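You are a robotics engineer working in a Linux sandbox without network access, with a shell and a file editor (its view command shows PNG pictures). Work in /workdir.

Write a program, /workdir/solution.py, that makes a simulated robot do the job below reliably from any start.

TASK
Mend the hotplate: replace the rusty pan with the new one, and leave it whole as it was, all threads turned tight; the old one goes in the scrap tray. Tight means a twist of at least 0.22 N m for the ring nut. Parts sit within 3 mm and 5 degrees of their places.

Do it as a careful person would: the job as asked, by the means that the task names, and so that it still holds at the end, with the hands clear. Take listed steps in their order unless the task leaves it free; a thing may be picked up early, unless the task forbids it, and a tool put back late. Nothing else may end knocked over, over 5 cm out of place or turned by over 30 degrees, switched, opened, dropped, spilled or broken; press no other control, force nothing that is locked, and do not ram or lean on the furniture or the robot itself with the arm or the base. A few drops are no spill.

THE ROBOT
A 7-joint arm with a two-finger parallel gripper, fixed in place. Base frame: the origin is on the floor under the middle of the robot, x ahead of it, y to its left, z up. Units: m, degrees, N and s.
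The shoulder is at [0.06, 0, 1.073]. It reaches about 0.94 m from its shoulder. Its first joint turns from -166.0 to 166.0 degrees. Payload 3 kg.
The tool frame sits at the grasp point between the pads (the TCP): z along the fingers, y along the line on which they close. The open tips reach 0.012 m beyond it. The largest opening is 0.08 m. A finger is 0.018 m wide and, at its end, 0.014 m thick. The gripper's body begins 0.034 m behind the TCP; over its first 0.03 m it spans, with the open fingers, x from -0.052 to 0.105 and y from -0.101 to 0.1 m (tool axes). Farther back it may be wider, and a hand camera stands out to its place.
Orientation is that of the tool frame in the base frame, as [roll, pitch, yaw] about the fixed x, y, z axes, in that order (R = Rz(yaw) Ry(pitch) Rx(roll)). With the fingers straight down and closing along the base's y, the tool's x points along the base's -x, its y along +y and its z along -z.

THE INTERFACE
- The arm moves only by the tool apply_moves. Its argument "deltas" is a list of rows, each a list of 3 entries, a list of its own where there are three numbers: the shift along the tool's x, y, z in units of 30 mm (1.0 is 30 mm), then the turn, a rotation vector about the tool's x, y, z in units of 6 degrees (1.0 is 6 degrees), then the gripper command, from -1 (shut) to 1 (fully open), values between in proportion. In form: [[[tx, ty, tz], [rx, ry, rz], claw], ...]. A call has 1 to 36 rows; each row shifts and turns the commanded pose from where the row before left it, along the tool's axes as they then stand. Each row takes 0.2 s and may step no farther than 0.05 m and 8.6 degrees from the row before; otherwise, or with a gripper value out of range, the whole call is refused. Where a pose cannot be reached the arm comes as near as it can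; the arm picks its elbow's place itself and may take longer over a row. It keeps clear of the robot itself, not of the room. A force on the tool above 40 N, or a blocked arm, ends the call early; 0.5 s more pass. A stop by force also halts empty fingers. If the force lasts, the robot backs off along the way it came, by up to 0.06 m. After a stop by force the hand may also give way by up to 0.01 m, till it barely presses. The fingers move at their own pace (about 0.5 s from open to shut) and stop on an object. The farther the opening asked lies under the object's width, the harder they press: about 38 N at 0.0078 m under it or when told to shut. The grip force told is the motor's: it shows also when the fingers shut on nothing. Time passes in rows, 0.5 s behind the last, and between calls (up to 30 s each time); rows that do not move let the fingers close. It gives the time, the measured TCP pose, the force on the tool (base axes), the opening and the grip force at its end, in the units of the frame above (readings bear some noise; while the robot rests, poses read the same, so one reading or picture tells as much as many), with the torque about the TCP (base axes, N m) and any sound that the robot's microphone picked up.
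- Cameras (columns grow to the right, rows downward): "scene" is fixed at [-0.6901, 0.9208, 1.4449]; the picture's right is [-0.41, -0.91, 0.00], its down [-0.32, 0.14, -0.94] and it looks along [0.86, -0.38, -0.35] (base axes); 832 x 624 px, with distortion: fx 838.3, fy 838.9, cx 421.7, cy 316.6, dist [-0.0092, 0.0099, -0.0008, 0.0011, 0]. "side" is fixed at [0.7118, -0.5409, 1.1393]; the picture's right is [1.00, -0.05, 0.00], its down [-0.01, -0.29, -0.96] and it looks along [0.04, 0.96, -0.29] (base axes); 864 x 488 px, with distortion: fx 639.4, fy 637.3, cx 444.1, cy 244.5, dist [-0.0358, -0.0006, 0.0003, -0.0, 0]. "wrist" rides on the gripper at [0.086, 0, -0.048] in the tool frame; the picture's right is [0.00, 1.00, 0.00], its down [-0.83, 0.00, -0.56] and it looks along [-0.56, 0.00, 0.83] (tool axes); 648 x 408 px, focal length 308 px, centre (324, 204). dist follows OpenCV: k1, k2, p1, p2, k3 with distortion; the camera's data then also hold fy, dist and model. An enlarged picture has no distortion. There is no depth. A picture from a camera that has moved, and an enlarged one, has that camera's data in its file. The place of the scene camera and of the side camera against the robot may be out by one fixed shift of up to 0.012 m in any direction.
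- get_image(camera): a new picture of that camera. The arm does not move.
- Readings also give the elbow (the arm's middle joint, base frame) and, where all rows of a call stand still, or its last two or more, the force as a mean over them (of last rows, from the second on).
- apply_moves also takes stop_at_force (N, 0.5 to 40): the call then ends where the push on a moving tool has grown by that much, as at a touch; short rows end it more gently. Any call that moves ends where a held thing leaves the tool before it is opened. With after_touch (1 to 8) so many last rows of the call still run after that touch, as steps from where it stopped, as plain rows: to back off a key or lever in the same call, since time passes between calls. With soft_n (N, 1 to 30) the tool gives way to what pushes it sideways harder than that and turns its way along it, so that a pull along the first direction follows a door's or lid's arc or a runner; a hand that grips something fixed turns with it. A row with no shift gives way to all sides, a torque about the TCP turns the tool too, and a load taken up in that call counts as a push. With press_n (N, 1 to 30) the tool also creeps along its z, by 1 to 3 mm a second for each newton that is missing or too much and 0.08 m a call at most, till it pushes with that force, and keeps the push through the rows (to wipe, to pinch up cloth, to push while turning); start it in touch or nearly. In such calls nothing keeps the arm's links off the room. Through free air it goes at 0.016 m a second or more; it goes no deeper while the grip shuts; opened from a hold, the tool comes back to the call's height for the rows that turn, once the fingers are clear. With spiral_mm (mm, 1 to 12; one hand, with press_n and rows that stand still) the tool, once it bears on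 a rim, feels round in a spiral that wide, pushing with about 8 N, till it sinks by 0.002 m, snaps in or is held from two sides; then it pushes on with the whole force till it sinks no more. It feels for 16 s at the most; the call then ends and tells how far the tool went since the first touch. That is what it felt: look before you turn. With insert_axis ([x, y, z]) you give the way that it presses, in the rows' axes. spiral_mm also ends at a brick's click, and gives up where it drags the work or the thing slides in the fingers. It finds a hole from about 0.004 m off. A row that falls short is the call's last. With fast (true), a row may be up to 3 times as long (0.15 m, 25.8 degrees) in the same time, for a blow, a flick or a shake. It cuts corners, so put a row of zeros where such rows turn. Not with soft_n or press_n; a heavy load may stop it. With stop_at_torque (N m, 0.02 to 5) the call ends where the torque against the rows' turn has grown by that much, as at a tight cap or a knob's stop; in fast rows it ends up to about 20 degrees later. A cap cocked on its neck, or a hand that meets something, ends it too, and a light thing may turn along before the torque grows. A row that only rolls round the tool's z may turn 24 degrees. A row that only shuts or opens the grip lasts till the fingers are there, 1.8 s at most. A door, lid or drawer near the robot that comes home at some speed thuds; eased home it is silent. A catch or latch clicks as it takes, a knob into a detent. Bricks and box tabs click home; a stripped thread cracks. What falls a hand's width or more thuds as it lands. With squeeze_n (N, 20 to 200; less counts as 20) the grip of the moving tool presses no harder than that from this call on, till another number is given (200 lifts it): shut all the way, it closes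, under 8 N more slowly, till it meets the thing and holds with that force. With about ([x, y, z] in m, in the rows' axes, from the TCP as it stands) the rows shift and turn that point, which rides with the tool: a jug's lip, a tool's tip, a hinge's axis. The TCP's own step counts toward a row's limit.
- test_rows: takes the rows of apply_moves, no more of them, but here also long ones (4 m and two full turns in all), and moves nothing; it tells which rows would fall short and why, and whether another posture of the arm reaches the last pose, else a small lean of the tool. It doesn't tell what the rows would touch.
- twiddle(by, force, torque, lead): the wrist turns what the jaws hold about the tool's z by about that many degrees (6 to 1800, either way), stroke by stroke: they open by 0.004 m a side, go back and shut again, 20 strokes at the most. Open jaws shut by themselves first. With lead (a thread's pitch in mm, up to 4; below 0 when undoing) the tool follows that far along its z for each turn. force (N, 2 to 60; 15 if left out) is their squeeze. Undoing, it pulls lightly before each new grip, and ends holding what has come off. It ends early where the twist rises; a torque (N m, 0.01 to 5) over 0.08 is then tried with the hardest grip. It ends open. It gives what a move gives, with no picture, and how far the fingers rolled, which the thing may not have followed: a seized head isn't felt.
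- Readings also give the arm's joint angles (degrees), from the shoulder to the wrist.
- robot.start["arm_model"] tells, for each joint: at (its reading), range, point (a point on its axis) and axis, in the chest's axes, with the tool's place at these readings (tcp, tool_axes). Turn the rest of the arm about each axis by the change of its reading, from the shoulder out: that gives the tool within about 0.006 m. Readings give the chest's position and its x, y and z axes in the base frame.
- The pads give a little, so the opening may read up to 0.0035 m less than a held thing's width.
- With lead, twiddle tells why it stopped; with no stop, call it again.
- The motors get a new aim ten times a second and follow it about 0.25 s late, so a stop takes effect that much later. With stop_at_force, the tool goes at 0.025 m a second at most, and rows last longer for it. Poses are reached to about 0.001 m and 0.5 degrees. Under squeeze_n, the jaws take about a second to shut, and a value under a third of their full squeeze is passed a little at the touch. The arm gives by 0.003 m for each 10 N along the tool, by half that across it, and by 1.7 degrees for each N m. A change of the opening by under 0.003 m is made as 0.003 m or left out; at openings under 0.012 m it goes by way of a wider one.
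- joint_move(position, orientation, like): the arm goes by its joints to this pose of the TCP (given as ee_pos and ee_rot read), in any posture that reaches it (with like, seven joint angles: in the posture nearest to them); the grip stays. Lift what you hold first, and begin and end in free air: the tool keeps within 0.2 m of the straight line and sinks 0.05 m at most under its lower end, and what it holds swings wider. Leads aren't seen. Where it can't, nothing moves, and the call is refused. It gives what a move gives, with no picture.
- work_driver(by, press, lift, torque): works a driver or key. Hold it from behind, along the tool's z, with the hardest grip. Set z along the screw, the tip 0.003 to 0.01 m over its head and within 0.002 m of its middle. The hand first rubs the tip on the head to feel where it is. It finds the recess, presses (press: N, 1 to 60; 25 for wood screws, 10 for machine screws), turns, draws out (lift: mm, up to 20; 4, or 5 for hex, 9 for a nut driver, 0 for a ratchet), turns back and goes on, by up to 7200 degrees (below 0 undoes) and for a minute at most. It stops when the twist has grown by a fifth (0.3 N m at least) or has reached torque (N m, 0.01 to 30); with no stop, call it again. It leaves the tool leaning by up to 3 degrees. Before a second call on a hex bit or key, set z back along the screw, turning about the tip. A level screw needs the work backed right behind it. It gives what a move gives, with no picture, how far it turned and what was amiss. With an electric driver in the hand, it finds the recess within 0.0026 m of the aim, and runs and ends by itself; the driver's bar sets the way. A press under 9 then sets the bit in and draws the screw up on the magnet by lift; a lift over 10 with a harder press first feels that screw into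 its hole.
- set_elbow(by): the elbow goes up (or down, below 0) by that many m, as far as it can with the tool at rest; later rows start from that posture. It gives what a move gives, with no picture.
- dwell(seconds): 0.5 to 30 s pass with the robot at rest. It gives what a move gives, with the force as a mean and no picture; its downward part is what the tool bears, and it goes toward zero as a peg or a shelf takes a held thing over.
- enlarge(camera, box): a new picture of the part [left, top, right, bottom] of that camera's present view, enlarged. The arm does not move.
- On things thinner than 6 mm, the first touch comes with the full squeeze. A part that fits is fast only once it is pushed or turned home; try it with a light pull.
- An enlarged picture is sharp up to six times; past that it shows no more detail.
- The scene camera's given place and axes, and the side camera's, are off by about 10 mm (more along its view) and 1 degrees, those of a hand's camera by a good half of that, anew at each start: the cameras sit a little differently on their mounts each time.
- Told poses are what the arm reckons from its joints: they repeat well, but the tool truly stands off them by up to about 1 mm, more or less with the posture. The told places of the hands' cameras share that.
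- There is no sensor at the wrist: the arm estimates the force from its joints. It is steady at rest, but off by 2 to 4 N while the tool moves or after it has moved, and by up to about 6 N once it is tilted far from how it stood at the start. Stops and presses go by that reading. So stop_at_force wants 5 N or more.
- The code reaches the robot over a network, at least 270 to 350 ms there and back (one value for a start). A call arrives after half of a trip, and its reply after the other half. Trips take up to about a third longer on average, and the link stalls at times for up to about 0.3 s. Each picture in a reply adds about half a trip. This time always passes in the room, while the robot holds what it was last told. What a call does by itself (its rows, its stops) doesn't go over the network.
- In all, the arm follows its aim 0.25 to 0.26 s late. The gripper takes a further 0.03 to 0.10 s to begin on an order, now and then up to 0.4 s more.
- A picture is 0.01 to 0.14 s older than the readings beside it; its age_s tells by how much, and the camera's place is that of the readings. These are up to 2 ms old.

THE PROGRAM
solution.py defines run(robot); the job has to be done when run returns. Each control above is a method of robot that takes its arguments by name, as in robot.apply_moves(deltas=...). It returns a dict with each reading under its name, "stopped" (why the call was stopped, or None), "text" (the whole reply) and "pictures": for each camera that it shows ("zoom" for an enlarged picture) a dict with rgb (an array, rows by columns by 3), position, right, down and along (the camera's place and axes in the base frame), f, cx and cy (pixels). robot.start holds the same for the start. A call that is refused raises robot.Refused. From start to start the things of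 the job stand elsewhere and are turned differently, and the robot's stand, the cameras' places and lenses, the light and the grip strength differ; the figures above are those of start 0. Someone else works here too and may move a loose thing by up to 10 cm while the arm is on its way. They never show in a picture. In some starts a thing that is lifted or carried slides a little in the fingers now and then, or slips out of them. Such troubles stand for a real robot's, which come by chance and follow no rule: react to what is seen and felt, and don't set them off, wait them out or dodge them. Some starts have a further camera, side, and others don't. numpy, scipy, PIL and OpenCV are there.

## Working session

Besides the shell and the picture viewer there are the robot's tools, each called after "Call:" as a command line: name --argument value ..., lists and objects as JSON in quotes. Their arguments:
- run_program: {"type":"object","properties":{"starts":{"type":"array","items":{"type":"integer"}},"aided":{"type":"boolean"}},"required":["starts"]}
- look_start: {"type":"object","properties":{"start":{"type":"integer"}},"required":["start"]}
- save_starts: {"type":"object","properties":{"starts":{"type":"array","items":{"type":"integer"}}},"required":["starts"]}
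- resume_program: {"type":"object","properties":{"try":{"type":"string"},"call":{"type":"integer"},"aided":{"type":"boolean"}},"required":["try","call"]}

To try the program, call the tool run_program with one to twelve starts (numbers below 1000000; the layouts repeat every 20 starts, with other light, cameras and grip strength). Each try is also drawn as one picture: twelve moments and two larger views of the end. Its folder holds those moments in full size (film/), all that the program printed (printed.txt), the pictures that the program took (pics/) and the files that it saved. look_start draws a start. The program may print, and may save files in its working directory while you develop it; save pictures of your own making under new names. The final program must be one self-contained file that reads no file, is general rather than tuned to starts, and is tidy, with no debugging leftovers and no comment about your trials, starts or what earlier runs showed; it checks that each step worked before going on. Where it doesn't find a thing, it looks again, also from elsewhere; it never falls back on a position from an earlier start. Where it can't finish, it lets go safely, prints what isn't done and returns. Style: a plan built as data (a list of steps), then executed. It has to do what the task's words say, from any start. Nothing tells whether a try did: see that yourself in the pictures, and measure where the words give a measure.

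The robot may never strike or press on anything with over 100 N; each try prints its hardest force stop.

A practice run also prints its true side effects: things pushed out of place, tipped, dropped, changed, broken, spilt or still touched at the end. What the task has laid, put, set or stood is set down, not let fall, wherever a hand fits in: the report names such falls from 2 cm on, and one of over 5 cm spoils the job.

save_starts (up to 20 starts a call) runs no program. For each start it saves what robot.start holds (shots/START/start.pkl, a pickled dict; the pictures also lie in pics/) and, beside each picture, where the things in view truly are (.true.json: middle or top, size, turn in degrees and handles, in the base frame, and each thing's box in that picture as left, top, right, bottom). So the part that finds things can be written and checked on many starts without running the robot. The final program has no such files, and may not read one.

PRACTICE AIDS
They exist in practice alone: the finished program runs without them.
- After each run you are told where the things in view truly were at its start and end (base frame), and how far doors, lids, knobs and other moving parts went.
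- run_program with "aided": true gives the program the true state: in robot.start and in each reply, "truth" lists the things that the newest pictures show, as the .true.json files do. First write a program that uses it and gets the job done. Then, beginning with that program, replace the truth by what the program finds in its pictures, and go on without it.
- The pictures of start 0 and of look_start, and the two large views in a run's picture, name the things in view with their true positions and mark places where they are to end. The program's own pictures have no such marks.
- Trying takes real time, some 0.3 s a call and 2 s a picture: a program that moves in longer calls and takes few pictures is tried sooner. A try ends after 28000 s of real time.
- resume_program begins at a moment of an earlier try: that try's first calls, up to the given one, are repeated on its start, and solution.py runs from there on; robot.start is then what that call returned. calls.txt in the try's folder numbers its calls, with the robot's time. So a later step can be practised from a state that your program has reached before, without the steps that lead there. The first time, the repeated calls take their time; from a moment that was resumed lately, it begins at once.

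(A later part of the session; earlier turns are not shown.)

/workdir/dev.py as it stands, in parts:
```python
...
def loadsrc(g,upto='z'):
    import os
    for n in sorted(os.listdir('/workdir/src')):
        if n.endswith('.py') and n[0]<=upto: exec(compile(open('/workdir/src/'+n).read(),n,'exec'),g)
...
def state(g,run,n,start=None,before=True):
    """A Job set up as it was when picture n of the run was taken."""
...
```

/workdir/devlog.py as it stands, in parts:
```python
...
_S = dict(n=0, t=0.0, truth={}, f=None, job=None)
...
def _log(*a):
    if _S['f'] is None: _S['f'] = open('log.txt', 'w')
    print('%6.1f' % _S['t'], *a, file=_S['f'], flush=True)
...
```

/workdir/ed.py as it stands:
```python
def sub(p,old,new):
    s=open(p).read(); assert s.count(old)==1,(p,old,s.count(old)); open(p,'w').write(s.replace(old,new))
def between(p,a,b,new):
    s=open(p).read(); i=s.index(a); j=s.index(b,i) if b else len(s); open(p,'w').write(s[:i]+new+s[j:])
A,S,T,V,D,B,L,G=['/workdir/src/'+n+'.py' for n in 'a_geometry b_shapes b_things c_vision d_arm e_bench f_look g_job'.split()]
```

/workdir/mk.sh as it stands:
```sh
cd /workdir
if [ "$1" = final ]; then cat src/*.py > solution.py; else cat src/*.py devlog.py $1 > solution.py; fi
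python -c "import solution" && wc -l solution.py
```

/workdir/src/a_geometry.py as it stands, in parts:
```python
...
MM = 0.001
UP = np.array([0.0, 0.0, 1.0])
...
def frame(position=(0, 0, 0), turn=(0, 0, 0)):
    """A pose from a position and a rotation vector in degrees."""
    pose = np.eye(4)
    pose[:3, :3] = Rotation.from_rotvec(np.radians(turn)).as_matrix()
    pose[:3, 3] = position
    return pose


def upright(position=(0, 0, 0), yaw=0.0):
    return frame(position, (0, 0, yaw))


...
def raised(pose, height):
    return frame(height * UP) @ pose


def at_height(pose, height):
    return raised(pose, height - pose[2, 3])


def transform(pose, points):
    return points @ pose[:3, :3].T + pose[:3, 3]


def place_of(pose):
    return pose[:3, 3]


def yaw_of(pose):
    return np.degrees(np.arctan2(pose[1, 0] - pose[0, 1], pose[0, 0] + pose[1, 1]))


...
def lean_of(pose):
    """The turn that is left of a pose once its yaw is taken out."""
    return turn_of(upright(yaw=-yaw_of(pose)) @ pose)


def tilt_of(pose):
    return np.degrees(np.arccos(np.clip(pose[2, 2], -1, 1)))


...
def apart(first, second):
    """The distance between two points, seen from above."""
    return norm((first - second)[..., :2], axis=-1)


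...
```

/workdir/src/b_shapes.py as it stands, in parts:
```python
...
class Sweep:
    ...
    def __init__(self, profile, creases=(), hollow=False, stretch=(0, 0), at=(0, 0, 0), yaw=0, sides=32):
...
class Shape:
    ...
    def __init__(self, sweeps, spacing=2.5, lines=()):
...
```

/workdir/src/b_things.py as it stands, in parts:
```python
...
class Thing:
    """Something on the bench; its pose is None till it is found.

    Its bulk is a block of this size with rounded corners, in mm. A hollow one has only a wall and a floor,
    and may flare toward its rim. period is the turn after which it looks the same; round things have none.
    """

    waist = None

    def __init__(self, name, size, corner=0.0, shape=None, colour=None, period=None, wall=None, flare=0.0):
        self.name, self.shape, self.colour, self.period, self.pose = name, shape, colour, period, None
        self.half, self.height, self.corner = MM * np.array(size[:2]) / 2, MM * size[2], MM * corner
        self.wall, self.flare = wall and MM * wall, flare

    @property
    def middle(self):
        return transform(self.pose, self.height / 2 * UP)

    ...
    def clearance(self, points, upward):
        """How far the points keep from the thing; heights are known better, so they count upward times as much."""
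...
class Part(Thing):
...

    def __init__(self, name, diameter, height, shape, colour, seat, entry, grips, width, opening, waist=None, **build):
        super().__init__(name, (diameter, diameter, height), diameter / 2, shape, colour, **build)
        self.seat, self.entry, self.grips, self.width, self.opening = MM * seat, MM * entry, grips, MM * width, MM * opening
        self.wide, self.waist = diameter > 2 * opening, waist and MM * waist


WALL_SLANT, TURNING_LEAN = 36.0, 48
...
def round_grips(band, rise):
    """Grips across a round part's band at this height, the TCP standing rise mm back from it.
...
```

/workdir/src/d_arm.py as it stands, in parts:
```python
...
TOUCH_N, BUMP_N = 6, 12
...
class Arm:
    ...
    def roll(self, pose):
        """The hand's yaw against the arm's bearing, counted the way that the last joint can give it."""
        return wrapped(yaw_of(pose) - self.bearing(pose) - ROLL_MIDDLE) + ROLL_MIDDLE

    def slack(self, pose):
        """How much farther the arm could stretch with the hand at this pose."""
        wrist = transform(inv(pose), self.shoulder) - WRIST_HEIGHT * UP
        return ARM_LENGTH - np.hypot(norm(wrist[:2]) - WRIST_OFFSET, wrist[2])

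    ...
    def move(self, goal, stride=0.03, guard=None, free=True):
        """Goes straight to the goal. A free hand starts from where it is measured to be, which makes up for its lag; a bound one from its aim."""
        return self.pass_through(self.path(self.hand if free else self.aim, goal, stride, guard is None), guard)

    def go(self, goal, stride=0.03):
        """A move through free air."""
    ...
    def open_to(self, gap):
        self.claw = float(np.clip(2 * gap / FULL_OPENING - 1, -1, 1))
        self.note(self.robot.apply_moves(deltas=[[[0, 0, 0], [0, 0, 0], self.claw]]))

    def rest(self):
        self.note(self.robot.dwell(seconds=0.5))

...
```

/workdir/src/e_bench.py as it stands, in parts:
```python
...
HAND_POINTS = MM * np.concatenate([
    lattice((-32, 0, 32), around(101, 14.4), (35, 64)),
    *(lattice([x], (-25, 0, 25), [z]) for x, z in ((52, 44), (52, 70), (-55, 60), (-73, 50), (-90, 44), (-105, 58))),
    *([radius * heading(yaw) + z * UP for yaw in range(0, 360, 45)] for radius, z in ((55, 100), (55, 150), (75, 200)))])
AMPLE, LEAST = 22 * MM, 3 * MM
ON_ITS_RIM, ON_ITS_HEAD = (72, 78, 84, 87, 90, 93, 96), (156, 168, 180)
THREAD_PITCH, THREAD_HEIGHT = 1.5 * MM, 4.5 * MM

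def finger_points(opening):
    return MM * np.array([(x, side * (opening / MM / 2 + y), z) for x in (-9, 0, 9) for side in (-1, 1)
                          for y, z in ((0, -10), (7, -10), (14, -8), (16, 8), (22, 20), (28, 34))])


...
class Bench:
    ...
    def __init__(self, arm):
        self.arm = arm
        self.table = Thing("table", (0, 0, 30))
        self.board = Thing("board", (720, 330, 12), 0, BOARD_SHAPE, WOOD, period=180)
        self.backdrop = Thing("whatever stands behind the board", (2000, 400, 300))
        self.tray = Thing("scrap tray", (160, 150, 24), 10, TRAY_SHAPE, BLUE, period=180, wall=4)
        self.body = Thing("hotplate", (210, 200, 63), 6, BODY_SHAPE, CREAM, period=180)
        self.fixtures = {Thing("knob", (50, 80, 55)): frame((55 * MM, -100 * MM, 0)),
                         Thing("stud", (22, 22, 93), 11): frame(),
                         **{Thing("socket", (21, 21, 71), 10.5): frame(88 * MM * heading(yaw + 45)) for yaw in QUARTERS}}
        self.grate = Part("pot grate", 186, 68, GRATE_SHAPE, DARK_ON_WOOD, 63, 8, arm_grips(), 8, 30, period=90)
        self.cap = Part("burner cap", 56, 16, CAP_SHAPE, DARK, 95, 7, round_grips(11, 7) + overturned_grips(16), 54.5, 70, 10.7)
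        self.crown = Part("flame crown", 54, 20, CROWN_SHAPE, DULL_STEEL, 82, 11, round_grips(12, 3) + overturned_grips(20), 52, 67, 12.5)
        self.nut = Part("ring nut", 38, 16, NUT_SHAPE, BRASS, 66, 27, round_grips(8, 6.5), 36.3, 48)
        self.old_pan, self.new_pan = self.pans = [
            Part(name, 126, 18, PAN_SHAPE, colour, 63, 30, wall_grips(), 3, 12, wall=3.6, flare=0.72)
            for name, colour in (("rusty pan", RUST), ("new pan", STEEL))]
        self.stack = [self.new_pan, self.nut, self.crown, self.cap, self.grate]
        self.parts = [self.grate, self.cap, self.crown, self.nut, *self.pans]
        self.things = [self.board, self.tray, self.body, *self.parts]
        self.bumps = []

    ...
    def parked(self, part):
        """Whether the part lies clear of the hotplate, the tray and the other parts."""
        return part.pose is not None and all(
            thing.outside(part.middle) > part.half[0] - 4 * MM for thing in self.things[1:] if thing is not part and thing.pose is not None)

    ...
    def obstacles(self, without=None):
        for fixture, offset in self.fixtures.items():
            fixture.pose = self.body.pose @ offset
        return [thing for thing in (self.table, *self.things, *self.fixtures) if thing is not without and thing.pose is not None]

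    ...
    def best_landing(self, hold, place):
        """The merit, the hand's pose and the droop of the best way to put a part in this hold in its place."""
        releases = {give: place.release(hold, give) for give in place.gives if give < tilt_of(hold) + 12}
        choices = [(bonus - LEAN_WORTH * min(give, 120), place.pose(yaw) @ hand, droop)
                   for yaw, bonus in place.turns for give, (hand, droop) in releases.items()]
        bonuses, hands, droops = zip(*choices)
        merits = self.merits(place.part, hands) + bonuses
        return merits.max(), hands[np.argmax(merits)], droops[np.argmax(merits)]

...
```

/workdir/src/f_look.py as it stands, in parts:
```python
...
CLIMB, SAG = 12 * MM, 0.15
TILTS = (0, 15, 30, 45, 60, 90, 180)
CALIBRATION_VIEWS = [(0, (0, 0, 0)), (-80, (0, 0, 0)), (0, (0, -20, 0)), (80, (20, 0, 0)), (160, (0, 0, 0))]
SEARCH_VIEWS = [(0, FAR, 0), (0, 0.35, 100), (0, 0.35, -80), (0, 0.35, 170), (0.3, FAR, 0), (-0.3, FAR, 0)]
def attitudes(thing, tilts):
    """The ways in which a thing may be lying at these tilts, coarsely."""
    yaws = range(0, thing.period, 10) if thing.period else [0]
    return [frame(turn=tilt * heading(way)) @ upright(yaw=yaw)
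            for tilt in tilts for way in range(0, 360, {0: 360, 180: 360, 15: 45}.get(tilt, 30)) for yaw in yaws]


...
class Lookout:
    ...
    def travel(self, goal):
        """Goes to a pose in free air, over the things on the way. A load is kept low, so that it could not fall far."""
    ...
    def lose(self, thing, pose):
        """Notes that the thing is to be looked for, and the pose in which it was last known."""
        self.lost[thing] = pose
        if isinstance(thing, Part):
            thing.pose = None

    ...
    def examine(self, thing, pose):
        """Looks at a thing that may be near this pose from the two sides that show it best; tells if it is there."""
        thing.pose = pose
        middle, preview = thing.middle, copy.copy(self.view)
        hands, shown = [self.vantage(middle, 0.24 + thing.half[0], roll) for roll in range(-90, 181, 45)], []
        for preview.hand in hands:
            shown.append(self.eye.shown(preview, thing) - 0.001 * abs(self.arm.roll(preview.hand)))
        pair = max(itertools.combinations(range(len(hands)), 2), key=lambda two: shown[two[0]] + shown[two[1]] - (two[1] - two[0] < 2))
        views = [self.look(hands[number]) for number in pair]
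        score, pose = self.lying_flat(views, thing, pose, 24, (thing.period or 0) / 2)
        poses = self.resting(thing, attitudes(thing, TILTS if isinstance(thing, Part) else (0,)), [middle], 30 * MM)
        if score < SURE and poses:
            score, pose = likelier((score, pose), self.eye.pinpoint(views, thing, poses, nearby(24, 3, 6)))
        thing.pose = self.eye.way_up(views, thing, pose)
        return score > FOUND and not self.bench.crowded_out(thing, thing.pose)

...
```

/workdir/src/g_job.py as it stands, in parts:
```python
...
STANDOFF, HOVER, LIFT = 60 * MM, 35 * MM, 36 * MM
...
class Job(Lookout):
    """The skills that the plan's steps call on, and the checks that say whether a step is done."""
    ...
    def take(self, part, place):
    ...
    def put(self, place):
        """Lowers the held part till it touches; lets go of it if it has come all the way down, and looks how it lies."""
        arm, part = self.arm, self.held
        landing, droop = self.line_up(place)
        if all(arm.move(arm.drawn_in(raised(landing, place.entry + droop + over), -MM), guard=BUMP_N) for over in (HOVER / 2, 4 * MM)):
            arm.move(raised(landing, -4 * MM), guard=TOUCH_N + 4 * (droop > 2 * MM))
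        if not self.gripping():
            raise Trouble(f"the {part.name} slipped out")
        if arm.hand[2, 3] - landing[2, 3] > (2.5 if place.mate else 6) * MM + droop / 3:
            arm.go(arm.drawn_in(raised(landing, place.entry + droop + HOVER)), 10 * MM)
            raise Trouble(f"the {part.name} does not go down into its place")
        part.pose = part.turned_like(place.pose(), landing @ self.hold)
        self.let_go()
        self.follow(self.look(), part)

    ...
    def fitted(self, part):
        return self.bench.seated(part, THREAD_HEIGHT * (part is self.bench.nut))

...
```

```bash
cd /workdir; grep -v glance runs/050_start351/log.txt | cut -c1-170 | sed -n 1,400p | grep -n -E "DROPPED|RESULT|TROUBLE|^ *[0-9.]+ T |gripped|examine|stop" | head -80
```

```text
2: 115.3   v15 examine scrap tray True flat 0.98 at [416.1 573.4 759. ] tilt 0.0 ERR [-0.9  0.4 -0. ] cpu 2
3: 136.3   v18 examine new pan True flat 0.95 at [672.5 226.5 756.3] tilt 0.0 ERR [-0.5  0.5  0.3] cpu 0
7: 153.7   gripped at tilt 0 roll -46 off [ 0.1 -0.1 -0.6]
15: 203.3   gripped at tilt 0 roll 1 off [-0.4 -0.   0.2]
17: 215.2   DROPPED edge burner cap
19: 240.4   v27 examine burner cap True flat 0.82 at [376.3 559.7 759. ] tilt 179.9 ERR [-0.7 -0.3  0. ] cpu 0
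27: 272.6   gripped at tilt 30 roll 3 off [-0.2  0.2 -0.1]
36: 327.1   gripped at tilt 0 roll 112 off [-0.1 -0.  -0.3]
44: 363.6 RESULT edge burner cap at [536.4 394.7 850.4] tilt 0.0 ERR [0.4 0.7 0.4]
47: 376.6   gripped at tilt 48 roll 46 off [-0.2 -0.3 -0.4]
49: 397.9   DROPPED flip burner cap
51: 426.2   v42 examine burner cap True flat 0.88 at [253.3 685.5 742.2] tilt 179.8 ERR [ 0.3  0.5 -0.8] cpu 0
54: 451.2   gripped at tilt 48 roll 88 off [ 0.8 -0.6  0.2]
62: 482.9 TROUBLE in follow the burner cap is not where it should be
63: 482.9 T the burner cap is not where it should be
64: 502.9   v50 examine burner cap True flat 0.98 at [211.9 647.2 742.8] tilt 0.0 ERR [-0.1  0.2 -0.2] cpu 0
67: 522.0   gripped at tilt 0 roll 59 off [ 0.6 -0.   1.2]
75: 558.8 RESULT flip burner cap at [536.2 393.8 850.4] tilt 0.0 ERR [ 0.2 -0.2  0.4]
78: 570.5   gripped at tilt 0 roll 1 off [ 0.1 -0.3 -0.3]
80: 582.4   DROPPED edge burner cap
83: 602.2   v59 examine burner cap False flat 0.09 at [537.4 394.1 838. ] tilt 123.5 ERR [  72.4 -100.9   67. ] cpu 2
85: 620.0   v61 examine burner cap False flat 0.12 at [539.4 395.8 835.8] tilt 154.1 ERR [ 74.4 -99.2  64.8] cpu 2
87: 641.3   v64 examine burner cap False flat 0.00 at [378.5 700.9 755.1] tilt 0.0 ERR [-86.5 205.9 -15.9] cpu 1
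89: 662.5   v66 examine burner cap True flat 0.48 at [465.  495.3 770.6] tilt 134.9 ERR [ 0.   0.3 -0.4] cpu 3
94: 695.8 TROUBLE in close_in the fingers met something on their way to the burner cap
95: 695.8 T the fingers met something on their way to the burner cap
97: 719.0   v71 examine burner cap True flat 0.45 at [465.6 495.  771.5] tilt 132.8 ERR [-0.4 -0.   0.5] cpu 3
102: 745.1 TROUBLE in close_in the fingers met something on their way to the burner cap
103: 745.1 T the fingers met something on their way to the burner cap
105: 773.8   v76 examine burner cap True flat 0.46 at [465.8 494.6 771.9] tilt 130.7 ERR [-0.2 -0.4 -0.1] cpu 3
110: 807.4 TROUBLE in close_in the fingers met something on their way to the burner cap
111: 807.4 T the fingers met something on their way to the burner cap
113: 831.1   v81 examine burner cap True flat 0.52 at [466.2 493.5 772.6] tilt 129.5 ERR [ 0.2 -0.5  0.6] cpu 3
118: 857.5 TROUBLE in close_in the fingers met something on their way to the burner cap
119: 857.5 T the fingers met something on their way to the burner cap
121: 885.9   v86 examine burner cap True flat 0.48 at [466.4 494.  772.8] tilt 127.2 ERR [-0.6  0.  -0.2] cpu 3
126: 919.0 TROUBLE in close_in the fingers met something on their way to the burner cap
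127: 919.0 T the fingers met something on their way to the burner cap
129: 947.5   v91 examine burner cap True flat 0.48 at [467.9 494.8 773. ] tilt 126.5 ERR [-0.1 -0.2 -0. ] cpu 2
134: 980.4 TROUBLE in close_in the fingers met something on their way to the burner cap
135: 980.4 T the fingers met something on their way to the burner cap
137:1006.0   v96 examine burner cap False flat 0.00 at [940.6  90.5 751.1] tilt 55.8 ERR [ 470.6 -402.5  -23.9] cpu 1
139:1028.0   v98 examine burner cap True flat 0.42 at [470.  494.8 773.6] tilt 61.7 ERR [-0.   1.8 -1.4] cpu 2
149:1069.3   gripped at tilt 48 roll 80 off [-1.2  1.2  1.2]
158:1122.4   gripped at tilt 0 roll -90 off [-0.7 -0.3 -0.2]
166:1158.3 RESULT edge burner cap at [536.8 393.5 850.5] tilt 0.0 ERR [-0.2 -0.5  0.5]
170:1175.2   gripped at tilt 0 roll 1 off [-0.2 -0.1 -0.2]
179:1227.5   gripped at tilt 0 roll 2 off [ 0.1 -0.  -0.8]
181:1239.8   DROPPED edge flame crown
184:1261.7   v121 examine flame crown True flat 0.69 at [696.3 313.8 757.2] tilt 179.7 ERR [-0.7  0.8  0.2] cpu 3
188:1289.1   gripped at tilt 30 roll 94 off [ 0.7 -1.   2.7]
196:1327.9 TROUBLE in follow the flame crown is not where it should be
197:1327.9 T the flame crown is not where it should be
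199:1354.6   v130 examine flame crown True flat 0.50 at [163.9 660.2 762.3] tilt 89.6 ERR [-0.1  0.2  0.3] cpu 2
203:1376.5   gripped at tilt 43 roll -94 off [-0.9  0.7 -0. ]
211:1435.1   gripped at tilt 0 roll 155 off [-0.1 -0.1 -0.1]
219:1471.1 RESULT edge flame crown at [536.4 393.8 839.3] tilt 0.0 ERR [-0.6 -0.2  0.3]
222:1484.2   gripped at tilt 48 roll -43 off [-1.1 -0.1 -0.1]
224:1500.9   stop[713] apply_moves stopped in row 3: the arm was blocked (forearm on so [ 1.3 -0.9 -1. ] gap 0.0532
225:1500.9 T(drop) the arm was stopped on its way
233:1534.3 RESULT flip flame crown at [537.3 394.9 839.4] tilt 0.0 ERR [-0.7 -0.1  0.4]
236:1546.8   gripped at tilt 0 roll 2 off [0.4 0.3 0.6]
238:1559.2   DROPPED edge flame crown
241:1581.3   v147 examine flame crown True flat 0.69 at [712.6 299.8 756.9] tilt 179.7 ERR [-0.4 -0.2 -0.1] cpu 3
248:1626.5 TROUBLE in follow the flame crown is not where it should be
249:1626.5 T the flame crown is not where it should be
251:1649.1   v154 examine flame crown True flat 0.68 at [712.4 300.  757. ] tilt 179.5 ERR [-0.6 -0.   0. ] cpu 3
255:1672.6   gripped at tilt 12 roll 76 off [ 0.1 -0.1 -0.1]
263:1732.8   v162 examine new pan True flat 0.95 at [635.7 230.6 756.3] tilt 0.0 ERR [-0.3  0.6  0.3] cpu 0
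267:1746.5 TROUBLE in close_in the hand has no room to take the flame crown
268:1746.5 T the hand has no room to take the flame crown
272:1774.5   gripped at tilt 48 roll 62 off [-0.4  0.4 -0.2]
279:1800.3 TROUBLE in follow the flame crown is not where it should be
280:1800.3 T the flame crown is not where it should be
281:1820.3   v171 examine flame crown True flat 0.96 at [150.5 609.8 745. ] tilt 0.0 ERR [-0.5 -0.2  0. ] cpu 1
284:1839.6   gripped at tilt 0 roll -51 off [0.1 0.4 0.4]
292:1876.1 RESULT edge flame crown at [537.8 394.2 839.5] tilt 0.0 ERR [-0.2  0.2  0.5]
296:1892.9   gripped at tilt 0 roll 2 off [ 0.3 -0.   0.7]
```

```bash
cd /workdir; sed -n 1,400p runs/045_start331/log.txt | cut -c1-190 | awk '$1>860' | head -50
```

```text
 864.7   v58 glance tray 0.97/1.00 hotplate 0.93/0.95 grate 0.94/0.99 cap 0.96/1.00 crown 0.90/0.92 nut 0.00/0.14 pan 0.92/1.00 pan 0.98/0.82
 864.7 STEP[354] fit burner cap
 873.1   v59 follow burner cap score 0.98 shown 1.00 at [204.2 651.3 742.3] tilt 0.0 ERR [-0.8 -0.7 -0.7]
 878.1   gripped at tilt 0 roll 28 off [ 0.6  0.2 -0.8]
 882.4   taken gap 54.6 force 41.0
 896.7   v60 held burner cap None score 0.92 shown 0.92 at [533.  393.6 892.2] tilt 0.3 ERR [-0.   0.6 -0.8] changed [0.7 0.  0.8] 0.2
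 896.7   v60 follow hotplate score 0.91 shown 0.69 at [532.6 393.2 778.2] tilt 0.0 ERR [ -0.4   1.2 -14.8]
 896.7   lined up tilt 0 roll 16 droop 0.0
 902.5   stop[371] apply_moves stopped in row 1: the force on the tool passed its l [-1.3  0.5  1.5] gap 0.0546
 902.5   let go, off [-0.3  0.2 -0.2]
 908.2   v61 follow hotplate score 0.92 shown 0.77 at [532.4 393.3 778.1] tilt 0.0 ERR [ -0.6   1.3 -14.9]
 908.2   v61 follow burner cap score 0.96 shown 1.00 at [532.  393.  849.4] tilt 0.0 ERR [-1.   0.  -0.6]
 915.4   v62 glance tray 0.97/1.00 hotplate 0.93/0.88 grate 0.94/0.99 cap 0.95/1.00 crown 0.39/0.17 nut 0.00/0.14 pan 0.93/1.00 pan 0.98/0.82
 915.4 STEP[380] fit pot grate
 924.0   v63 follow pot grate score 0.94 shown 0.99 at [855.2  57.4 768.4] tilt 0.0 ERR [-0.8  0.4 -0.6]
 929.0   gripped at tilt 0 roll -5 off [-0.3  0.8 -0.6]
 932.7   taken gap 7.8 force 40.6
 947.9   v64 held pot grate None score 0.95 shown 0.74 at [532.8 393.1 887. ] tilt 0.3 ERR [-1.2  0.1 -1. ] changed [ 0.2 -0.2 -0.3] 0.4
 947.9   v64 follow hotplate score 0.94 shown 0.64 at [532.6 393.3 778.1] tilt 0.0 ERR [ -0.4   1.3 -14.9]
 947.9   lined up tilt 0 roll -46 droop 0.0
 953.9   let go, off [ 0.6  0.2 -0.2]
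 959.7   v65 follow hotplate score 0.88 shown 0.48 at [532.3 393.2 778.2] tilt 0.0 ERR [ -0.7   1.2 -14.8]
 959.7   v65 follow pot grate score 0.94 shown 0.95 at [532.7 393.8 843.5] tilt 0.0 ERR [-1.3 -0.2 -0.5]
 966.5   v66 glance tray 0.97/1.00 hotplate 0.88/0.66 grate 0.92/0.96 cap 0.94/0.65 crown 0.29/0.12 nut 0.00/0.14 pan 0.92/1.00 pan 0.94/0.68
 972.3 END cpu 56 pictures 66
```

```bash
cd /workdir; ls runs/045_start331 | grep -v '^v[0-9]'; sed -n 366,375p runs/045_start331/calls.txt | cut -c1-400; cat runs/045_start331/printed.txt; grep -h "stop\[" runs/04[05]*/log.txt | cut -c1-140
```

```text
calls.txt
film
film.png
log.txt
pics
printed.txt
solution.py
366 895.3 s apply_moves
367 896.7 s dwell
368 897.2 s get_image
369 899.5 s apply_moves
370 900.9 s apply_moves
371 902.5 s apply_moves
372 903.8 s apply_moves
373 905.5 s apply_moves
374 906.9 s apply_moves
375 908.2 s dwell
The hotplate is mended.
 743.3   stop[300] twiddle the twist at the wrist rose to the torque asked for [0.6 0.9 2.1] gap 0.0554
 755.4   stop[301] twiddle the twist at the wrist rose to the torque asked for [0.5 0.  1.4] gap 0.0554
 751.6   stop[308] twiddle the twist at the wrist rose to the torque asked for [-0.9  2.4  1.9] gap 0.0573
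 765.7   stop[309] twiddle the twist at the wrist rose to the torque asked for [-1.1 -1.3 -0.1] gap 0.0567
 236.4   stop[113] apply_moves stopped in row 2: the held thing left the tool; the  [-1.3  0.1  1.1] gap 0.0
 488.6   stop[215] apply_moves stopped in row 2: the held thing left the tool; the  [-1.7 -0.7  1.4] gap 0.0
 827.0   stop[349] twiddle the twist at the wrist rose to the torque asked for [-0.6 -0.3  2.2] gap 0.0555
 881.4   stop[353] twiddle the twist at the wrist rose to the torque asked for [-1.7 -1.9  1.3] gap 0.0573
 716.2   stop[302] twiddle the twist at the wrist rose to the torque asked for [-0.3 -0.9 -1.4] gap 0.0555
 728.7   stop[303] twiddle the twist at the wrist rose to the torque asked for [-0.1 -1.3 -1.2] gap 0.0555
 724.5   stop[299] twiddle the twist at the wrist rose to the torque asked for [ 0.1 -0.5  1. ] gap 0.0554
 735.9   stop[300] twiddle the twist at the wrist rose to the torque asked for [ 0.6 -0.1  0.5] gap 0.0554
 774.6   stop[325] twiddle the twist at the wrist rose to the torque asked for [ 1.1 -1.6 -2.5] gap 0.058
 793.7   stop[327] twiddle the twist at the wrist rose to the torque asked for [ 1.4 -1.6 -0.6] gap 0.0575
 563.1   stop[250] apply_moves stopped in row 2: the held thing left the tool; the  [-1.4  1.5  1.6] gap 0.0
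 801.5   stop[333] twiddle the twist at the wrist rose to the torque asked for [-0.6  2.3 -0.3] gap 0.0554
 813.6   stop[334] twiddle the twist at the wrist rose to the torque asked for [-2.6  1.2  1.2] gap 0.0554
 949.8   stop[404] apply_moves stopped in row 20: the held thing left the tool; the [0.  2.6 1.5] gap 0.0
 504.6   stop[220] apply_moves stopped in row 17: the held thing left the tool; the [-0.4  1.2 -0.9] gap 0.0
 744.6   stop[303] twiddle the twist at the wrist rose to the torque asked for [-0.9  0.1  0. ] gap 0.0555
 757.4   stop[304] twiddle the twist at the wrist rose to the torque asked for [ 0.6  1.  -0.6] gap 0.0555
 791.0   stop[322] twiddle the twist at the wrist rose to the torque asked for [ 1.9  0.  -1.7] gap 0.0555
 811.4   stop[324] twiddle the twist at the wrist rose to the torque asked for [-0.5  1.4 -1.1] gap 0.0576
 764.6   stop[311] twiddle the twist at the wrist rose to the torque asked for [-1.5  0.   0.8] gap 0.0554
 776.8   stop[312] twiddle the twist at the wrist rose to the torque asked for [-0.9 -0.7  0.2] gap 0.0554
 204.1   stop[94] apply_moves stopped in row 1: the held thing left the tool; the  [ 1.2 -0.4  2.1] gap 0.0
 771.5   stop[317] twiddle the twist at the wrist rose to the torque asked for [ 1.9 -0.7 -1.3] gap 0.0554
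 784.2   stop[318] twiddle the twist at the wrist rose to the torque asked for [ 1.6 -1.4 -0.8] gap 0.0554
 761.1   stop[304] twiddle the twist at the wrist rose to the torque asked for [-0.6 -1.3  0.5] gap 0.0554
 773.2   stop[305] twiddle the twist at the wrist rose to the torque asked for [ 0.1 -1.2  0.3] gap 0.0554
 762.9   stop[321] twiddle the twist at the wrist rose to the torque asked for [ 0.6 -1.2 -1.5] gap 0.0556
 774.1   stop[322] twiddle the twist at the wrist rose to the torque asked for [ 0.8  0.1 -0.4] gap 0.0556
 731.8   stop[307] twiddle the twist at the wrist rose to the torque asked for [-1.5 -0.6 -0.9] gap 0.0574
 743.2   stop[308] twiddle the twist at the wrist rose to the torque asked for [-1.9  0.  -0.2] gap 0.0554
 816.6   stop[321] twiddle the twist at the wrist rose to the torque asked for [ 0.3 -0.3 -1.5] gap 0.0555
 898.1   stop[365] apply_moves stopped in row 11: the held thing left the tool; the [-1.4 -1.   0.1] gap 0.0
 719.0   stop[305] twiddle the twist at the wrist rose to the torque asked for [ 0.2 -0.6 -3.6] gap 0.0554
 731.6   stop[306] twiddle the twist at the wrist rose to the torque asked for [-1.8  0.  -1.7] gap 0.0554
 712.7   stop[300] twiddle the twist at the wrist rose to the torque asked for [-0.6 -0.4 -1.7] gap 0.0554
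 725.2   stop[301] twiddle the twist at the wrist rose to the torque asked for [-0.2 -0.5 -3. ] gap 0.0554
 790.7   stop[319] twiddle the twist at the wrist rose to the torque asked for [ 0.7  0.1 -0.9] gap 0.0575
 803.2   stop[320] twiddle the twist at the wrist rose to the torque asked for [-0.4 -1.1  0.1] gap 0.0556
 902.5   stop[371] apply_moves stopped in row 1: the force on the tool passed its l [-1.3  0.5  1.5] gap 0.0546
 746.3   stop[310] twiddle the twist at the wrist rose to the torque asked for [ 0.9 -1.3 -1.4] gap 0.0554
 758.5   stop[311] twiddle the twist at the wrist rose to the torque asked for [ 2.  -0.8 -0.2] gap 0.0554
 749.6   stop[322] twiddle the twist at the wrist rose to the torque asked for [ 2.3 -0.3 -2.1] gap 0.0555
 761.9   stop[323] twiddle the twist at the wrist rose to the torque asked for [ 0.3  2.9 -0.2] gap 0.0555
 837.9   stop[367] apply_moves stopped in row 16: the held thing left the tool; the [-0.6  0.7 -0.9] gap 0.0
 693.7   stop[286] twiddle the twist at the wrist rose to the torque asked for [-1.5 -0.3  0.4] gap 0.0575
 711.7   stop[288] twiddle the twist at the wrist rose to the torque asked for [-1.  -0.8 -0.1] gap 0.0577
 751.9   stop[317] twiddle the twist at the wrist rose to the torque asked for [ 0.   1.  -0.1] gap 0.0554
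 764.2   stop[318] twiddle the twist at the wrist rose to the torque asked for [ 0.8  0.3 -0.3] gap 0.0554
 741.1   stop[307] twiddle the twist at the wrist rose to the torque asked for [-2.   0.9  0.3] gap 0.0554
 753.1   stop[308] twiddle the twist at the wrist rose to the torque asked for [-2.8  0.1  0.5] gap 0.0554
 143.2   stop[61] apply_moves stopped in row 2: the held thing left the tool; the  [ 0.6 -0.3 -1.4] gap 0.0
 786.8   stop[327] twiddle the twist at the wrist rose to the torque asked for [ 1.2  1.3 -0.3] gap 0.0574
 798.3   stop[328] twiddle the twist at the wrist rose to the torque asked for [2.9 0.7 0.1] gap 0.0554
 880.4   stop[373] apply_moves stopped in row 13: the held thing left the tool; the [ 1.3  0.9 -0.3] gap 0.0
 927.5   stop[398] apply_moves stopped in row 11: the held thing left the tool; the [0.9 0.7 0.9] gap 0.0
```

```bash
cd /workdir; cat > solution.py <<'E'
def run(robot):
    print(robot.start["text"])
E
cat mkres.py
```

```text
# usage: mkres.py run n [extra.py]  -> builds solution.py that starts from the state at picture n
import sys,pickle,base64,subprocess,glob
run=glob.glob('/workdir/runs/'+sys.argv[1].replace('_','_start'))[0]; d=pickle.load(open('%s/v%03d.pkl'%(run,int(sys.argv[2])),'rb')); d.pop('truth')
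open('/tmp/resume.py','w').write('''
import base64
_D=_pickle.loads(base64.b64decode(%r))
_init=Job.__init__
def _init2(J,robot):
    _init(J,robot); b=J.bench; d=_D
    for t in [*b.things,b.table,b.backdrop]: t.pose=d['poses'][t.name]
    b.table.half=d['table']; J.eye.mount=d['mount']; J.gains=d.get('gains',np.ones(3)); names={t.name:t for t in b.things}
    J.held=names.get(d['held']); J.hold=d['hold']; J.lost={names[k]:v for k,v in d['lost'].items()}; J.tightened=d['tight']
    J.arm.rest(); J.arm.aim=J.arm.hand; J.arm.claw=-1.0 if J.held else 2*J.arm.gap/FULL_OPENING-1; _S['calls']=d['call']+1
Job.__init__=_init2
'''%base64.b64encode(pickle.dumps(d))+(open(sys.argv[3]).read() if sys.argv[3:] else ''))
subprocess.run(['sh','/workdir/mk.sh','/tmp/resume.py']); print('resume',run.split('/')[-1],'call',d['call'])
```

Call:
resume_program --try "045_start331" --call 371 --aided true

```text
start 331: the program ran to its end; ended at 903 s after 0 calls; force stops 1, the hardest at 40 N; side effects: hob cover is still touched; picture: runs/051_start331/film.png
truly, at the start (base frame, m): hotplate middle [0.535, 0.393, 0.793], turned -49.0 degrees; new pan middle [0.673, 0.226, 0.756], turned 108.0 degrees; flame crown middle [0.536, 0.394, 0.839], turned -49.0 degrees; burner cap middle [0.536, 0.394, 0.85], turned -49.0 degrees; pot grate middle [0.536, 0.394, 0.844], turned -49.0 degrees; ring nut middle [0.536, 0.394, 0.821], turned -49.0 degrees; rusty pan middle [0.536, 0.394, 0.819], turned -49.0 degrees; scrap tray top [0.417, 0.573, 0.751], turned -48.0 degrees
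truly, at the end (base frame, m): hotplate middle [0.533, 0.392, 0.793], turned -49.0 degrees; new pan middle [0.534, 0.393, 0.819], turned 179.0 degrees; flame crown middle [0.533, 0.393, 0.839], turned -50.0 degrees; burner cap middle [0.533, 0.393, 0.85], turned -49.0 degrees; pot grate middle [0.856, 0.057, 0.769], turned -45.0 degrees; ring nut middle [0.534, 0.393, 0.821], turned -23.0 degrees; rusty pan middle [0.416, 0.573, 0.76], turned -6.0 degrees; scrap tray top [0.417, 0.573, 0.751], turned -48.0 degrees; maple pastry board middle [0.572, 0.417, 0.741], turned -48.0 degrees; scrap tray middle [0.417, 0.573, 0.759], turned -48.0 degrees
time_s: 902.5
ee_pos: [0.5319, 0.3928, 0.8627]
ee_rot: [179.9, -0.2, -124.0]
ft_force: [-1.3, 0.5, 1.5]
moment: [0.13, 0.05, -0.02]
finger_gap: 0.0546
finger_force: 40.9
joint angles: [25.6, 28.5, 14.7, 112.8, -10.8, 40.2, -9.1]
elbow: [0.2499, 0.1138, 1.3129]
joints allow a turn about the tool's z of: [170.0, -230.0]
chest position: [-0.0001, 0.0, 1.0731]
chest axes: [[1.0, 0.0, 0.0], [0.0, 1.0, 0.0], [0.0, 0.0, 1.0]]
stops so far: 1, the hardest at 40 N
stopped in row 1: the force on the tool passed its limit at 40 N (the readings are from after the stop); the commanded pose is now the measured one
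```

```bash
cd /workdir; grep -v glance runs/050_start351/log.txt | cut -c1-170 | sed -n 86,112p; grep -v glance runs/050_start354/log.txt | cut -c1-170 | sed -n 14,50p; cat dev.py
```

```text
 641.3      slanted 0.00 at [367.7 693.6 741.5] tilt 1.2 ERR [-97.3 198.6 -29.5]
 641.3   v64 examine burner cap False flat 0.00 at [378.5 700.9 755.1] tilt 0.0 ERR [-86.5 205.9 -15.9] cpu 1
 662.5      slanted 0.75 at [462.6 498.1 766.9] tilt 44.5 ERR [-2.4  3.1 -4.1]
 662.5   v66 examine burner cap True flat 0.48 at [465.  495.3 770.6] tilt 134.9 ERR [ 0.   0.3 -0.4] cpu 3
 676.9 STEP[321] fit burner cap
 688.1      slanted 0.78 at [464.9 495.5 771.7] tilt 134.8 ERR [-0.1  0.5  0.7]
 688.1   v68 follow burner cap score 0.78 shown 0.93 at [464.9 495.5 771.7] tilt 134.8 ERR [-0.1  0.5  0.7]
 695.8   v68 LOSE burner cap
 695.8 TROUBLE in close_in the fingers met something on their way to the burner cap
 695.8 T the fingers met something on their way to the burner cap
 719.0      slanted 0.75 at [462.9 497.8 767.9] tilt 47.0 ERR [-3.1  2.8 -3.1]
 719.0   v71 examine burner cap True flat 0.45 at [465.6 495.  771.5] tilt 132.8 ERR [-0.4 -0.   0.5] cpu 3
 726.7 STEP[344] fit burner cap
 737.5      slanted 0.96 at [466.2 494.5 771.8] tilt 134.2 ERR [ 0.2 -0.5  0.8]
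 737.5   v73 follow burner cap score 0.85 shown 0.60 at [463.4 497.4 768. ] tilt 45.8 ERR [-2.6  2.4 -3. ]
 745.1   v73 LOSE burner cap
 745.1 TROUBLE in close_in the fingers met something on their way to the burner cap
 745.1 T the fingers met something on their way to the burner cap
 773.8      slanted 0.72 at [463.5 497.4 768.5] tilt 48.0 ERR [-2.5  2.4 -3.5]
 773.8   v76 examine burner cap True flat 0.46 at [465.8 494.6 771.9] tilt 130.7 ERR [-0.2 -0.4 -0.1] cpu 3
 787.9 STEP[369] fit burner cap
 799.4      slanted 0.69 at [465.8 494.7 772.2] tilt 130.6 ERR [-0.2 -0.3  0.2]
 799.4   v78 follow burner cap score 0.69 shown 1.00 at [465.8 494.7 772.2] tilt 130.6 ERR [-0.2 -0.3  0.2]
 807.4   v78 LOSE burner cap
 807.4 TROUBLE in close_in the fingers met something on their way to the burner cap
 807.4 T the fingers met something on their way to the burner cap
 831.1      slanted 0.78 at [463.5 495.8 770.2] tilt 49.2 ERR [-2.5  1.8 -1.8]
 174.4   v22 follow burner cap score 0.93 shown 1.00 at [730.8 377.8 850.6] tilt 0.0 ERR [-0.2 -0.2  0.6]
 179.3   gripped at tilt 0 roll -7 off [ 0.1  0.1 -0.2]
 183.3   taken gap 55.1 force 34.5
 191.7   DROPPED edge burner cap
 191.7   v22 LOSE burner cap
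 211.3   v25 examine burner cap True flat 0.85 at [768.9 195.6 754.9] tilt 179.9 ERR [ 0.9  0.6 -0.1] cpu 0
 217.2 STEP[107] fit burner cap
 227.3      slanted 0.81 at [768.2 196.  754.7] tilt 179.6 ERR [ 0.2  1.  -0.3]
 227.3   v27 follow burner cap score 0.79 shown 1.00 at [768.4 195.8 755. ] tilt 180.0 ERR [0.4 0.8 0. ]
 235.6   v27 LOSE burner cap
 235.6 TROUBLE in close_in the fingers met something on their way to the burner cap
 235.6 T the fingers met something on their way to the burner cap
 257.4   v30 examine burner cap True flat 0.83 at [768.8 195.4 754.7] tilt 179.7 ERR [ 0.8  0.4 -0.3] cpu 1
 263.3 STEP[129] fit burner cap
 272.7   v32 follow burner cap score 0.91 shown 1.00 at [768.6 195.  755.1] tilt 180.0 ERR [0.6 0.  0.1]
 277.4   gripped at tilt 12 roll -43 off [-0.2 -0.   0.2]
 281.5   taken gap 54.3 force 34.0
 290.3   v33 held burner cap None score 0.82 shown 0.95 at [733.7 161.9 800.3] tilt 155.6 ERR [-0.3 -0.1  0.3] changed [-0.  -0.1  0. ] 0.3
 290.3   lined up tilt 12 roll 45 droop 0.0
 295.2   let go, off [ 0.4 -0.1 -1.7]
 301.5      slanted 0.98 at [735.  162.7 749.2] tilt 0.3 ERR [ 0.   0.7 -5.8]
 301.5   v34 follow burner cap score 0.92 shown 1.00 at [735.  162.7 754.5] tilt 179.7 ERR [ 0.   0.7 -0.5]
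 308.8 STEP[155] fit burner cap
 321.8   v36 follow burner cap score 0.94 shown 1.00 at [734.5 161.8 755. ] tilt 180.0 ERR [-0.5 -0.2 -0. ]
 326.6   gripped at tilt 48 roll -92 off [-0.1 -0.2 -0.1]
 330.7   taken gap 54.6 force 34.0
 344.3   v37 held burner cap None score 0.90 shown 0.66 at [739.7 164.4 810.8] tilt 90.2 ERR [0.7 0.4 0.8] changed [0.2 0.  0.2] 0.3
 344.3   lined up tilt 42 roll 32 droop 0.0
 349.8   let go, off [ 0.4  0.7 -0.3]
 356.0      slanted 0.38 at [727.6 164.2 763.1] tilt 8.6 ERR [-12.4   0.2 -11.9]
 356.0   v38 LOSE burner cap
 356.0 TROUBLE in follow the burner cap is not where it should be
 356.0 T the burner cap is not where it should be
 376.5      slanted 0.86 at [740.3 164.6 774.3] tilt 88.9 ERR [ 0.3  0.6 -0.7]
 376.5   v41 examine burner cap True flat 0.43 at [740.3 164.6 774.3] tilt 88.9 ERR [ 0.3  0.6 -0.7] cpu 2
 383.8 STEP[192] fit burner cap
 391.2      slanted 0.97 at [740.9 165.3 775.2] tilt 93.0 ERR [0.9 1.3 0.2]
import pickle,glob,sys,time
import numpy as np, cv2
from scipy.spatial.transform import Rotation
def source(names):
    return ''.join(open('/workdir/src/'+n).read() for n in names)
def loadsrc(g,upto='z'):
    import os
    for n in sorted(os.listdir('/workdir/src')):
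        if n.endswith('.py') and n[0]<=upto: exec(compile(open('/workdir/src/'+n).read(),n,'exec'),g)
def rdir(i): return '/workdir/runs/%s_start%d'%('010' if i<10 else '011',i)
def load(f): return pickle.load(open(f,'rb'))
FLIP=np.diag([-1.,1,-1,1])
def handof(d):
    T=np.eye(4); T[:3,:3]=Rotation.from_euler('xyz',d['ee_rot'],degrees=True).as_matrix(); T[:3,3]=d['ee_pos']; return T@FLIP
def camof(d):
    T=np.eye(4); T[:3,:3]=np.array([d['right'],d['down'],d['along']]).T; T[:3,3]=d['position']
    u,_,v=np.linalg.svd(T[:3,:3]); T[:3,:3]=u@v; return T
NOM=np.eye(4); NOM[:3,:3]=Rotation.from_euler('xyz',[-34.25,0,90],degrees=True).as_matrix(); NOM[:3,3]=[0.086,0,-0.0475]; NOM=FLIP@NOM
def truth(i):
    T={}
    for f in glob.glob(rdir(i)+'/*.pkl'):
        for t in load(f)['truth'] or []:
            if 'centre' in t: T[t['name']]=t
    return T
def draw(g,eye,view,which=None,scale=2,reach=2):
    im=cv2.resize(np.uint8(view.image[:,:,::-1].clip(0,255)),None,fx=scale,fy=scale,interpolation=cv2.INTER_CUBIC)
    sc=eye.scene(view)
    for t in which or sc:
        if t not in sc: continue
        for loc,px,n,s in eye.matches(view,t,reach):
            p0=view.project(g['transform'](sc[t],loc)); o=np.linalg.norm(px-p0,axis=1)
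            for p,oo,ss in zip(p0,o,s):
                col=(0,255,0) if oo<0.4*reach and ss>0.15 else (0,255,255) if oo<0.7*reach and ss>0.15 else (0,0,255)
                cv2.circle(im,tuple(np.int32(((p+0.5)*scale-0.5)*16)),18,col,-1,cv2.LINE_AA,4)
    return im
def montage(ims,cols,out,w=None):
    h0,w0=ims[0].shape[:2]
    ims=[cv2.resize(i,(w or w0,int(h0*(w or w0)/w0)),interpolation=cv2.INTER_AREA) for i in ims]
    while len(ims)%cols: ims.append(np.zeros_like(ims[0]))
    cv2.imwrite(out,np.vstack([np.hstack(ims[i:i+cols]) for i in range(0,len(ims),cols)]))
class FakeRobot:
    def __init__(s,i): s.start=load('/workdir/shots/%d/start.pkl'%i)
def true_pose(g,t):
    return g['upright']((t['centre'][0],t['centre'][1],t['foot_top_z'][0]),t['yaw'])
def state(g,run,n,start=None,before=True):
    """A Job set up as it was when picture n of the run was taken."""
    d=load('%s/v%03d.pkl'%(run,n)); d['rgb']=cv2.imread('%s/v%03d.png'%(run,n))[:,:,::-1]
    J=g['Job'](FakeRobot(int(run.split('start')[1])%20)); b=J.bench
    for t in [*b.things,b.table,b.backdrop]: t.pose=d['poses'][t.name]
    b.table.half=d['table']; J.eye.mount=d['mount']; names={t.name:t for t in b.things}
    J.held=names.get(d['held']); J.hold=d['hold']; J.lost={names[k]:v for k,v in d['lost'].items()}
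    J.view=g['View'](d,d['hand'],d['gap'],[(J.held,J.hold)]*bool(J.held),d.get('gains',1.0)); J.gains=d.get('gains',np.ones(3)); J.arm.hand=J.arm.aim=d['hand']; J.arm.gap=d['gap']
    return J,d,names
def crop(g,J,thing,size=70,scale=4,which=None,view=None,bare=False):
    v=view or J.view; im=draw(g,J.eye,v,which or [thing],scale) if not bare else cv2.resize(np.uint8(v.image[:,:,::-1].clip(0,255)),None,fx=scale,fy=scale,interpolation=cv2.INTER_CUBIC)
    c=v.project(g['transform'](J.eye.scene(v)[thing],thing.height/2*g['UP']))*scale
    return cv2.getRectSubPix(im,(2*size*scale,2*size*scale),tuple(map(float,c)))
```

```bash
cd /workdir; export OMP_NUM_THREADS=1 OPENBLAS_NUM_THREADS=1; cat > t37.py <<'E'
from dev import *
g={}; loadsrc(g); globals().update(g)
np.set_printoptions(precision=1,suppress=True)
for run,n in (('050_start351',68),('050_start351',78),('050_start351',83),('050_start351',88),('050_start354',27)):
    J,d,names=state(g,'/workdir/runs/'+run,n); b=J.bench; part=b.cap
    hand=d['hand']@frame(-STANDOFF*UP)
    print(run,n,'hand',place_of(hand)/MM,'lean',lean_of(hand),'roll',J.arm.roll(hand),'part',part.middle/MM,tilt_of(part.pose))
    for nm,pts in (('body',HAND_POINTS),('fingers',finger_points(part.opening))):
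        P=transform(hand,pts)
        for t in b.obstacles(part):
            c=t.clearance(P,1)
            if c.min()<0.008: print('   ',nm,t.name,'%.1f'%(c.min()/MM),pts[np.argmin(c)]/MM)
E
python t37.py; grep -n "" runs/050_start354/calls.txt | sed -n 110,118p
```

```text
050_start351 68 hand [462.5 498.2 771.1] lean [ 0.2 39.1  0. ] roll 81.0612584822689 part [465.  495.3 770.6] 134.88970344520052
    body scrap tray 6.7 [ 32.  -86.4  35. ]
    fingers scrap tray 1.4 [ 9. 49. -8.]
    fingers hotplate 7.7 [ -9.  42. -10.]
050_start351 78 hand [460.7 499.2 775.1] lean [-2.8 46.6 -0. ] roll 81.90783816736644 part [465.8 494.6 771.9] 130.67298452564472
    body scrap tray 2.1 [32.  57.6 35. ]
    fingers scrap tray 1.0 [  9. -49.  -8.]
    fingers hotplate 7.9 [ -9.  42. -10.]
050_start351 83 hand [462.9 497.  772.7] lean [-0.2 45.5  0. ] roll 81.91532484221386 part [466.2 493.5 772.6] 129.4940917344229
    body scrap tray 3.1 [32.  57.6 35. ]
    fingers scrap tray 2.4 [  9. -51.   8.]
    fingers hotplate 5.7 [ -9.  42. -10.]
050_start351 88 hand [463.  497.9 773. ] lean [-1.3 43.2 -0. ] roll 83.3213322944303 part [466.4 494.  772.8] 127.23113576588979
    body scrap tray 4.2 [32.  57.6 35. ]
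    fingers scrap tray 1.7 [ 9. 51.  8.]
    fingers hotplate 5.0 [ -9.  42. -10.]
050_start354 27 hand [760.5 193.5 763.7] lean [  0.1 -29.9   0. ] roll 118.18371998379212 part [768.9 195.6 754.9] 179.91671812780658
    fingers board 3.1 [ -9. -42. -10.]
    fingers new pan 3.1 [ -9. -51.   8.]
110:110 227.3 s dwell
111:111 227.7 s get_image
112:112 230.6 s apply_moves
113:113 232.7 s apply_moves
114:114 234.3 s apply_moves
115:115 235.6 s apply_moves
116:116 236.9 s dwell
117:117 238.6 s apply_moves
118:118 244.6 s apply_moves
```

```bash
cd /workdir; export OMP_NUM_THREADS=1 OPENBLAS_NUM_THREADS=1
python - <<'E'
from ed import *
sub(L,"TILTS = (0, 15, 30, 45, 60, 90, 180)\n","")
sub(L,"attitudes(thing, TILTS if isinstance(thing, Part) else (0,))","attitudes(thing, thing.tilts)")
sub(T,"""    waist = None

""","""    waist, tilts = None, (0,)

""")
sub(T,"""and may flare toward its rim. period is the turn after which it looks the same; round things have none.
""","""and may flare toward its rim. period is the turn after which it looks the same; round things have none.
    tilts are the ways of lying that can be told apart.
""")
sub(T,"""    def __init__(self, name, diameter, height, shape, colour, seat, entry, grips, width, opening, waist=None, **build):""",
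"""    def __init__(self, name, diameter, height, shape, colour, seat, entry, grips, width, opening, waist=None, reversible=False, **build):""")
sub(T,"""        self.wide, self.waist = diameter > 2 * opening, waist and MM * waist
""","""        self.wide, self.waist = diameter > 2 * opening, waist and MM * waist
        self.tilts = (0, 15, 30, 45, 60, 90) if reversible else (0, 15, 30, 45, 60, 90, 180)
""")
sub(B,"round_grips(8, 6.5), 36.3, 48)","round_grips(8, 6.5), 36.3, 48, reversible=True)")
sub(B,"""ON_ITS_RIM, ON_ITS_HEAD = (72, 78, 84, 87, 90, 93, 96), (156, 168, 180)
""","""ON_ITS_RIM, ON_ITS_HEAD, FAR_OVER = (72, 78, 84, 87, 90, 93, 96), (156, 168, 180), 120
""")
sub(B,"min(give, 120)","min(give, FAR_OVER)")
sub(L,"lean_of","lean_of") if False else None
sub(G,"arm.move(raised(landing, -4 * MM), guard=TOUCH_N + 4 * (droop > 2 * MM))","arm.move(raised(landing, -4 * MM), 3 * MM, TOUCH_N + 4 * (droop > 2 * MM))")
E
grep -n "120" src/*.py
cat > flipnut.py <<'E'

# deliberate flip of the nut, practice only
_take_stock=Job.take_stock
def _ts(job):
    _take_stock(job); b, arm = job.bench, job.arm; part=b.nut
    if _S.get('flipped',0)<2 and not job.held and job.fitted(b.new_pan) and b.parked(b.nut):
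        _S['flipped']=_S.get('flipped',0)+(2 if not _S.get('again') else 1)
        spot = place_of(part.pose)
        grips = part.grips; part.grips = [(g, 0) for g, _ in grips if abs(lean_of(g)[1] - 48) < 1]
        try: job.take(part, None)
        finally: part.grips = grips
        hands = [upright(spot + 0.075 * UP, yaw) @ frame(turn=(0, -78, 0)) for yaw in range(0, 360, 15)]
        room = [min(t.clearance(transform(h, HAND_POINTS), 2).min() for t in (*b.obstacles(part), b.backdrop)) - abs(abs(arm.roll(h) - 0) - 90) * 0.2 * MM - (arm.slack(h) < 0) - (abs(arm.roll(h) - 45) > 130) for h in hands]
        h = hands[int(np.argmax(room))]
        job.travel(at_height(h, 0.92)); arm.go(h)
        arm.open_to(part.opening); arm.rest(); _log('  DROPPED flip', part.name)
        job.lose(part, arm.hand @ job.hold); job.held = None
        arm.go(raised(arm.hand, 0.08)); arm.go(upright(place_of(arm.hand), yaw_of(arm.hand)))
        _take_stock(job); _log('TRUTH', _S['truth'].get('ring nut'))
Job.take_stock=_ts
E
./mk.sh flipnut.py
```

```text
src/b_things.py:9:DULL_STEEL = (*STEEL, ((-0.2, 0.26), (-0.28, 0.22), (40, 120)))
src/c_vision.py:164:                    points, normals, share = self.outline(view, thing, at, screen, 120)
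src/e_bench.py:10:ON_ITS_RIM, ON_ITS_HEAD, FAR_OVER = (72, 78, 84, 87, 90, 93, 96), (156, 168, 180), 120
src/e_bench.py:222:        if part.pose is not None and tilt_of(part.pose) > 120:
src/f_look.py:182:        spots = transform(self.bench.body.pose @ upright(yaw=yaw), MM * np.array([55, -120, 35]) + nearby(6, 3, 6))
1629 solution.py
```

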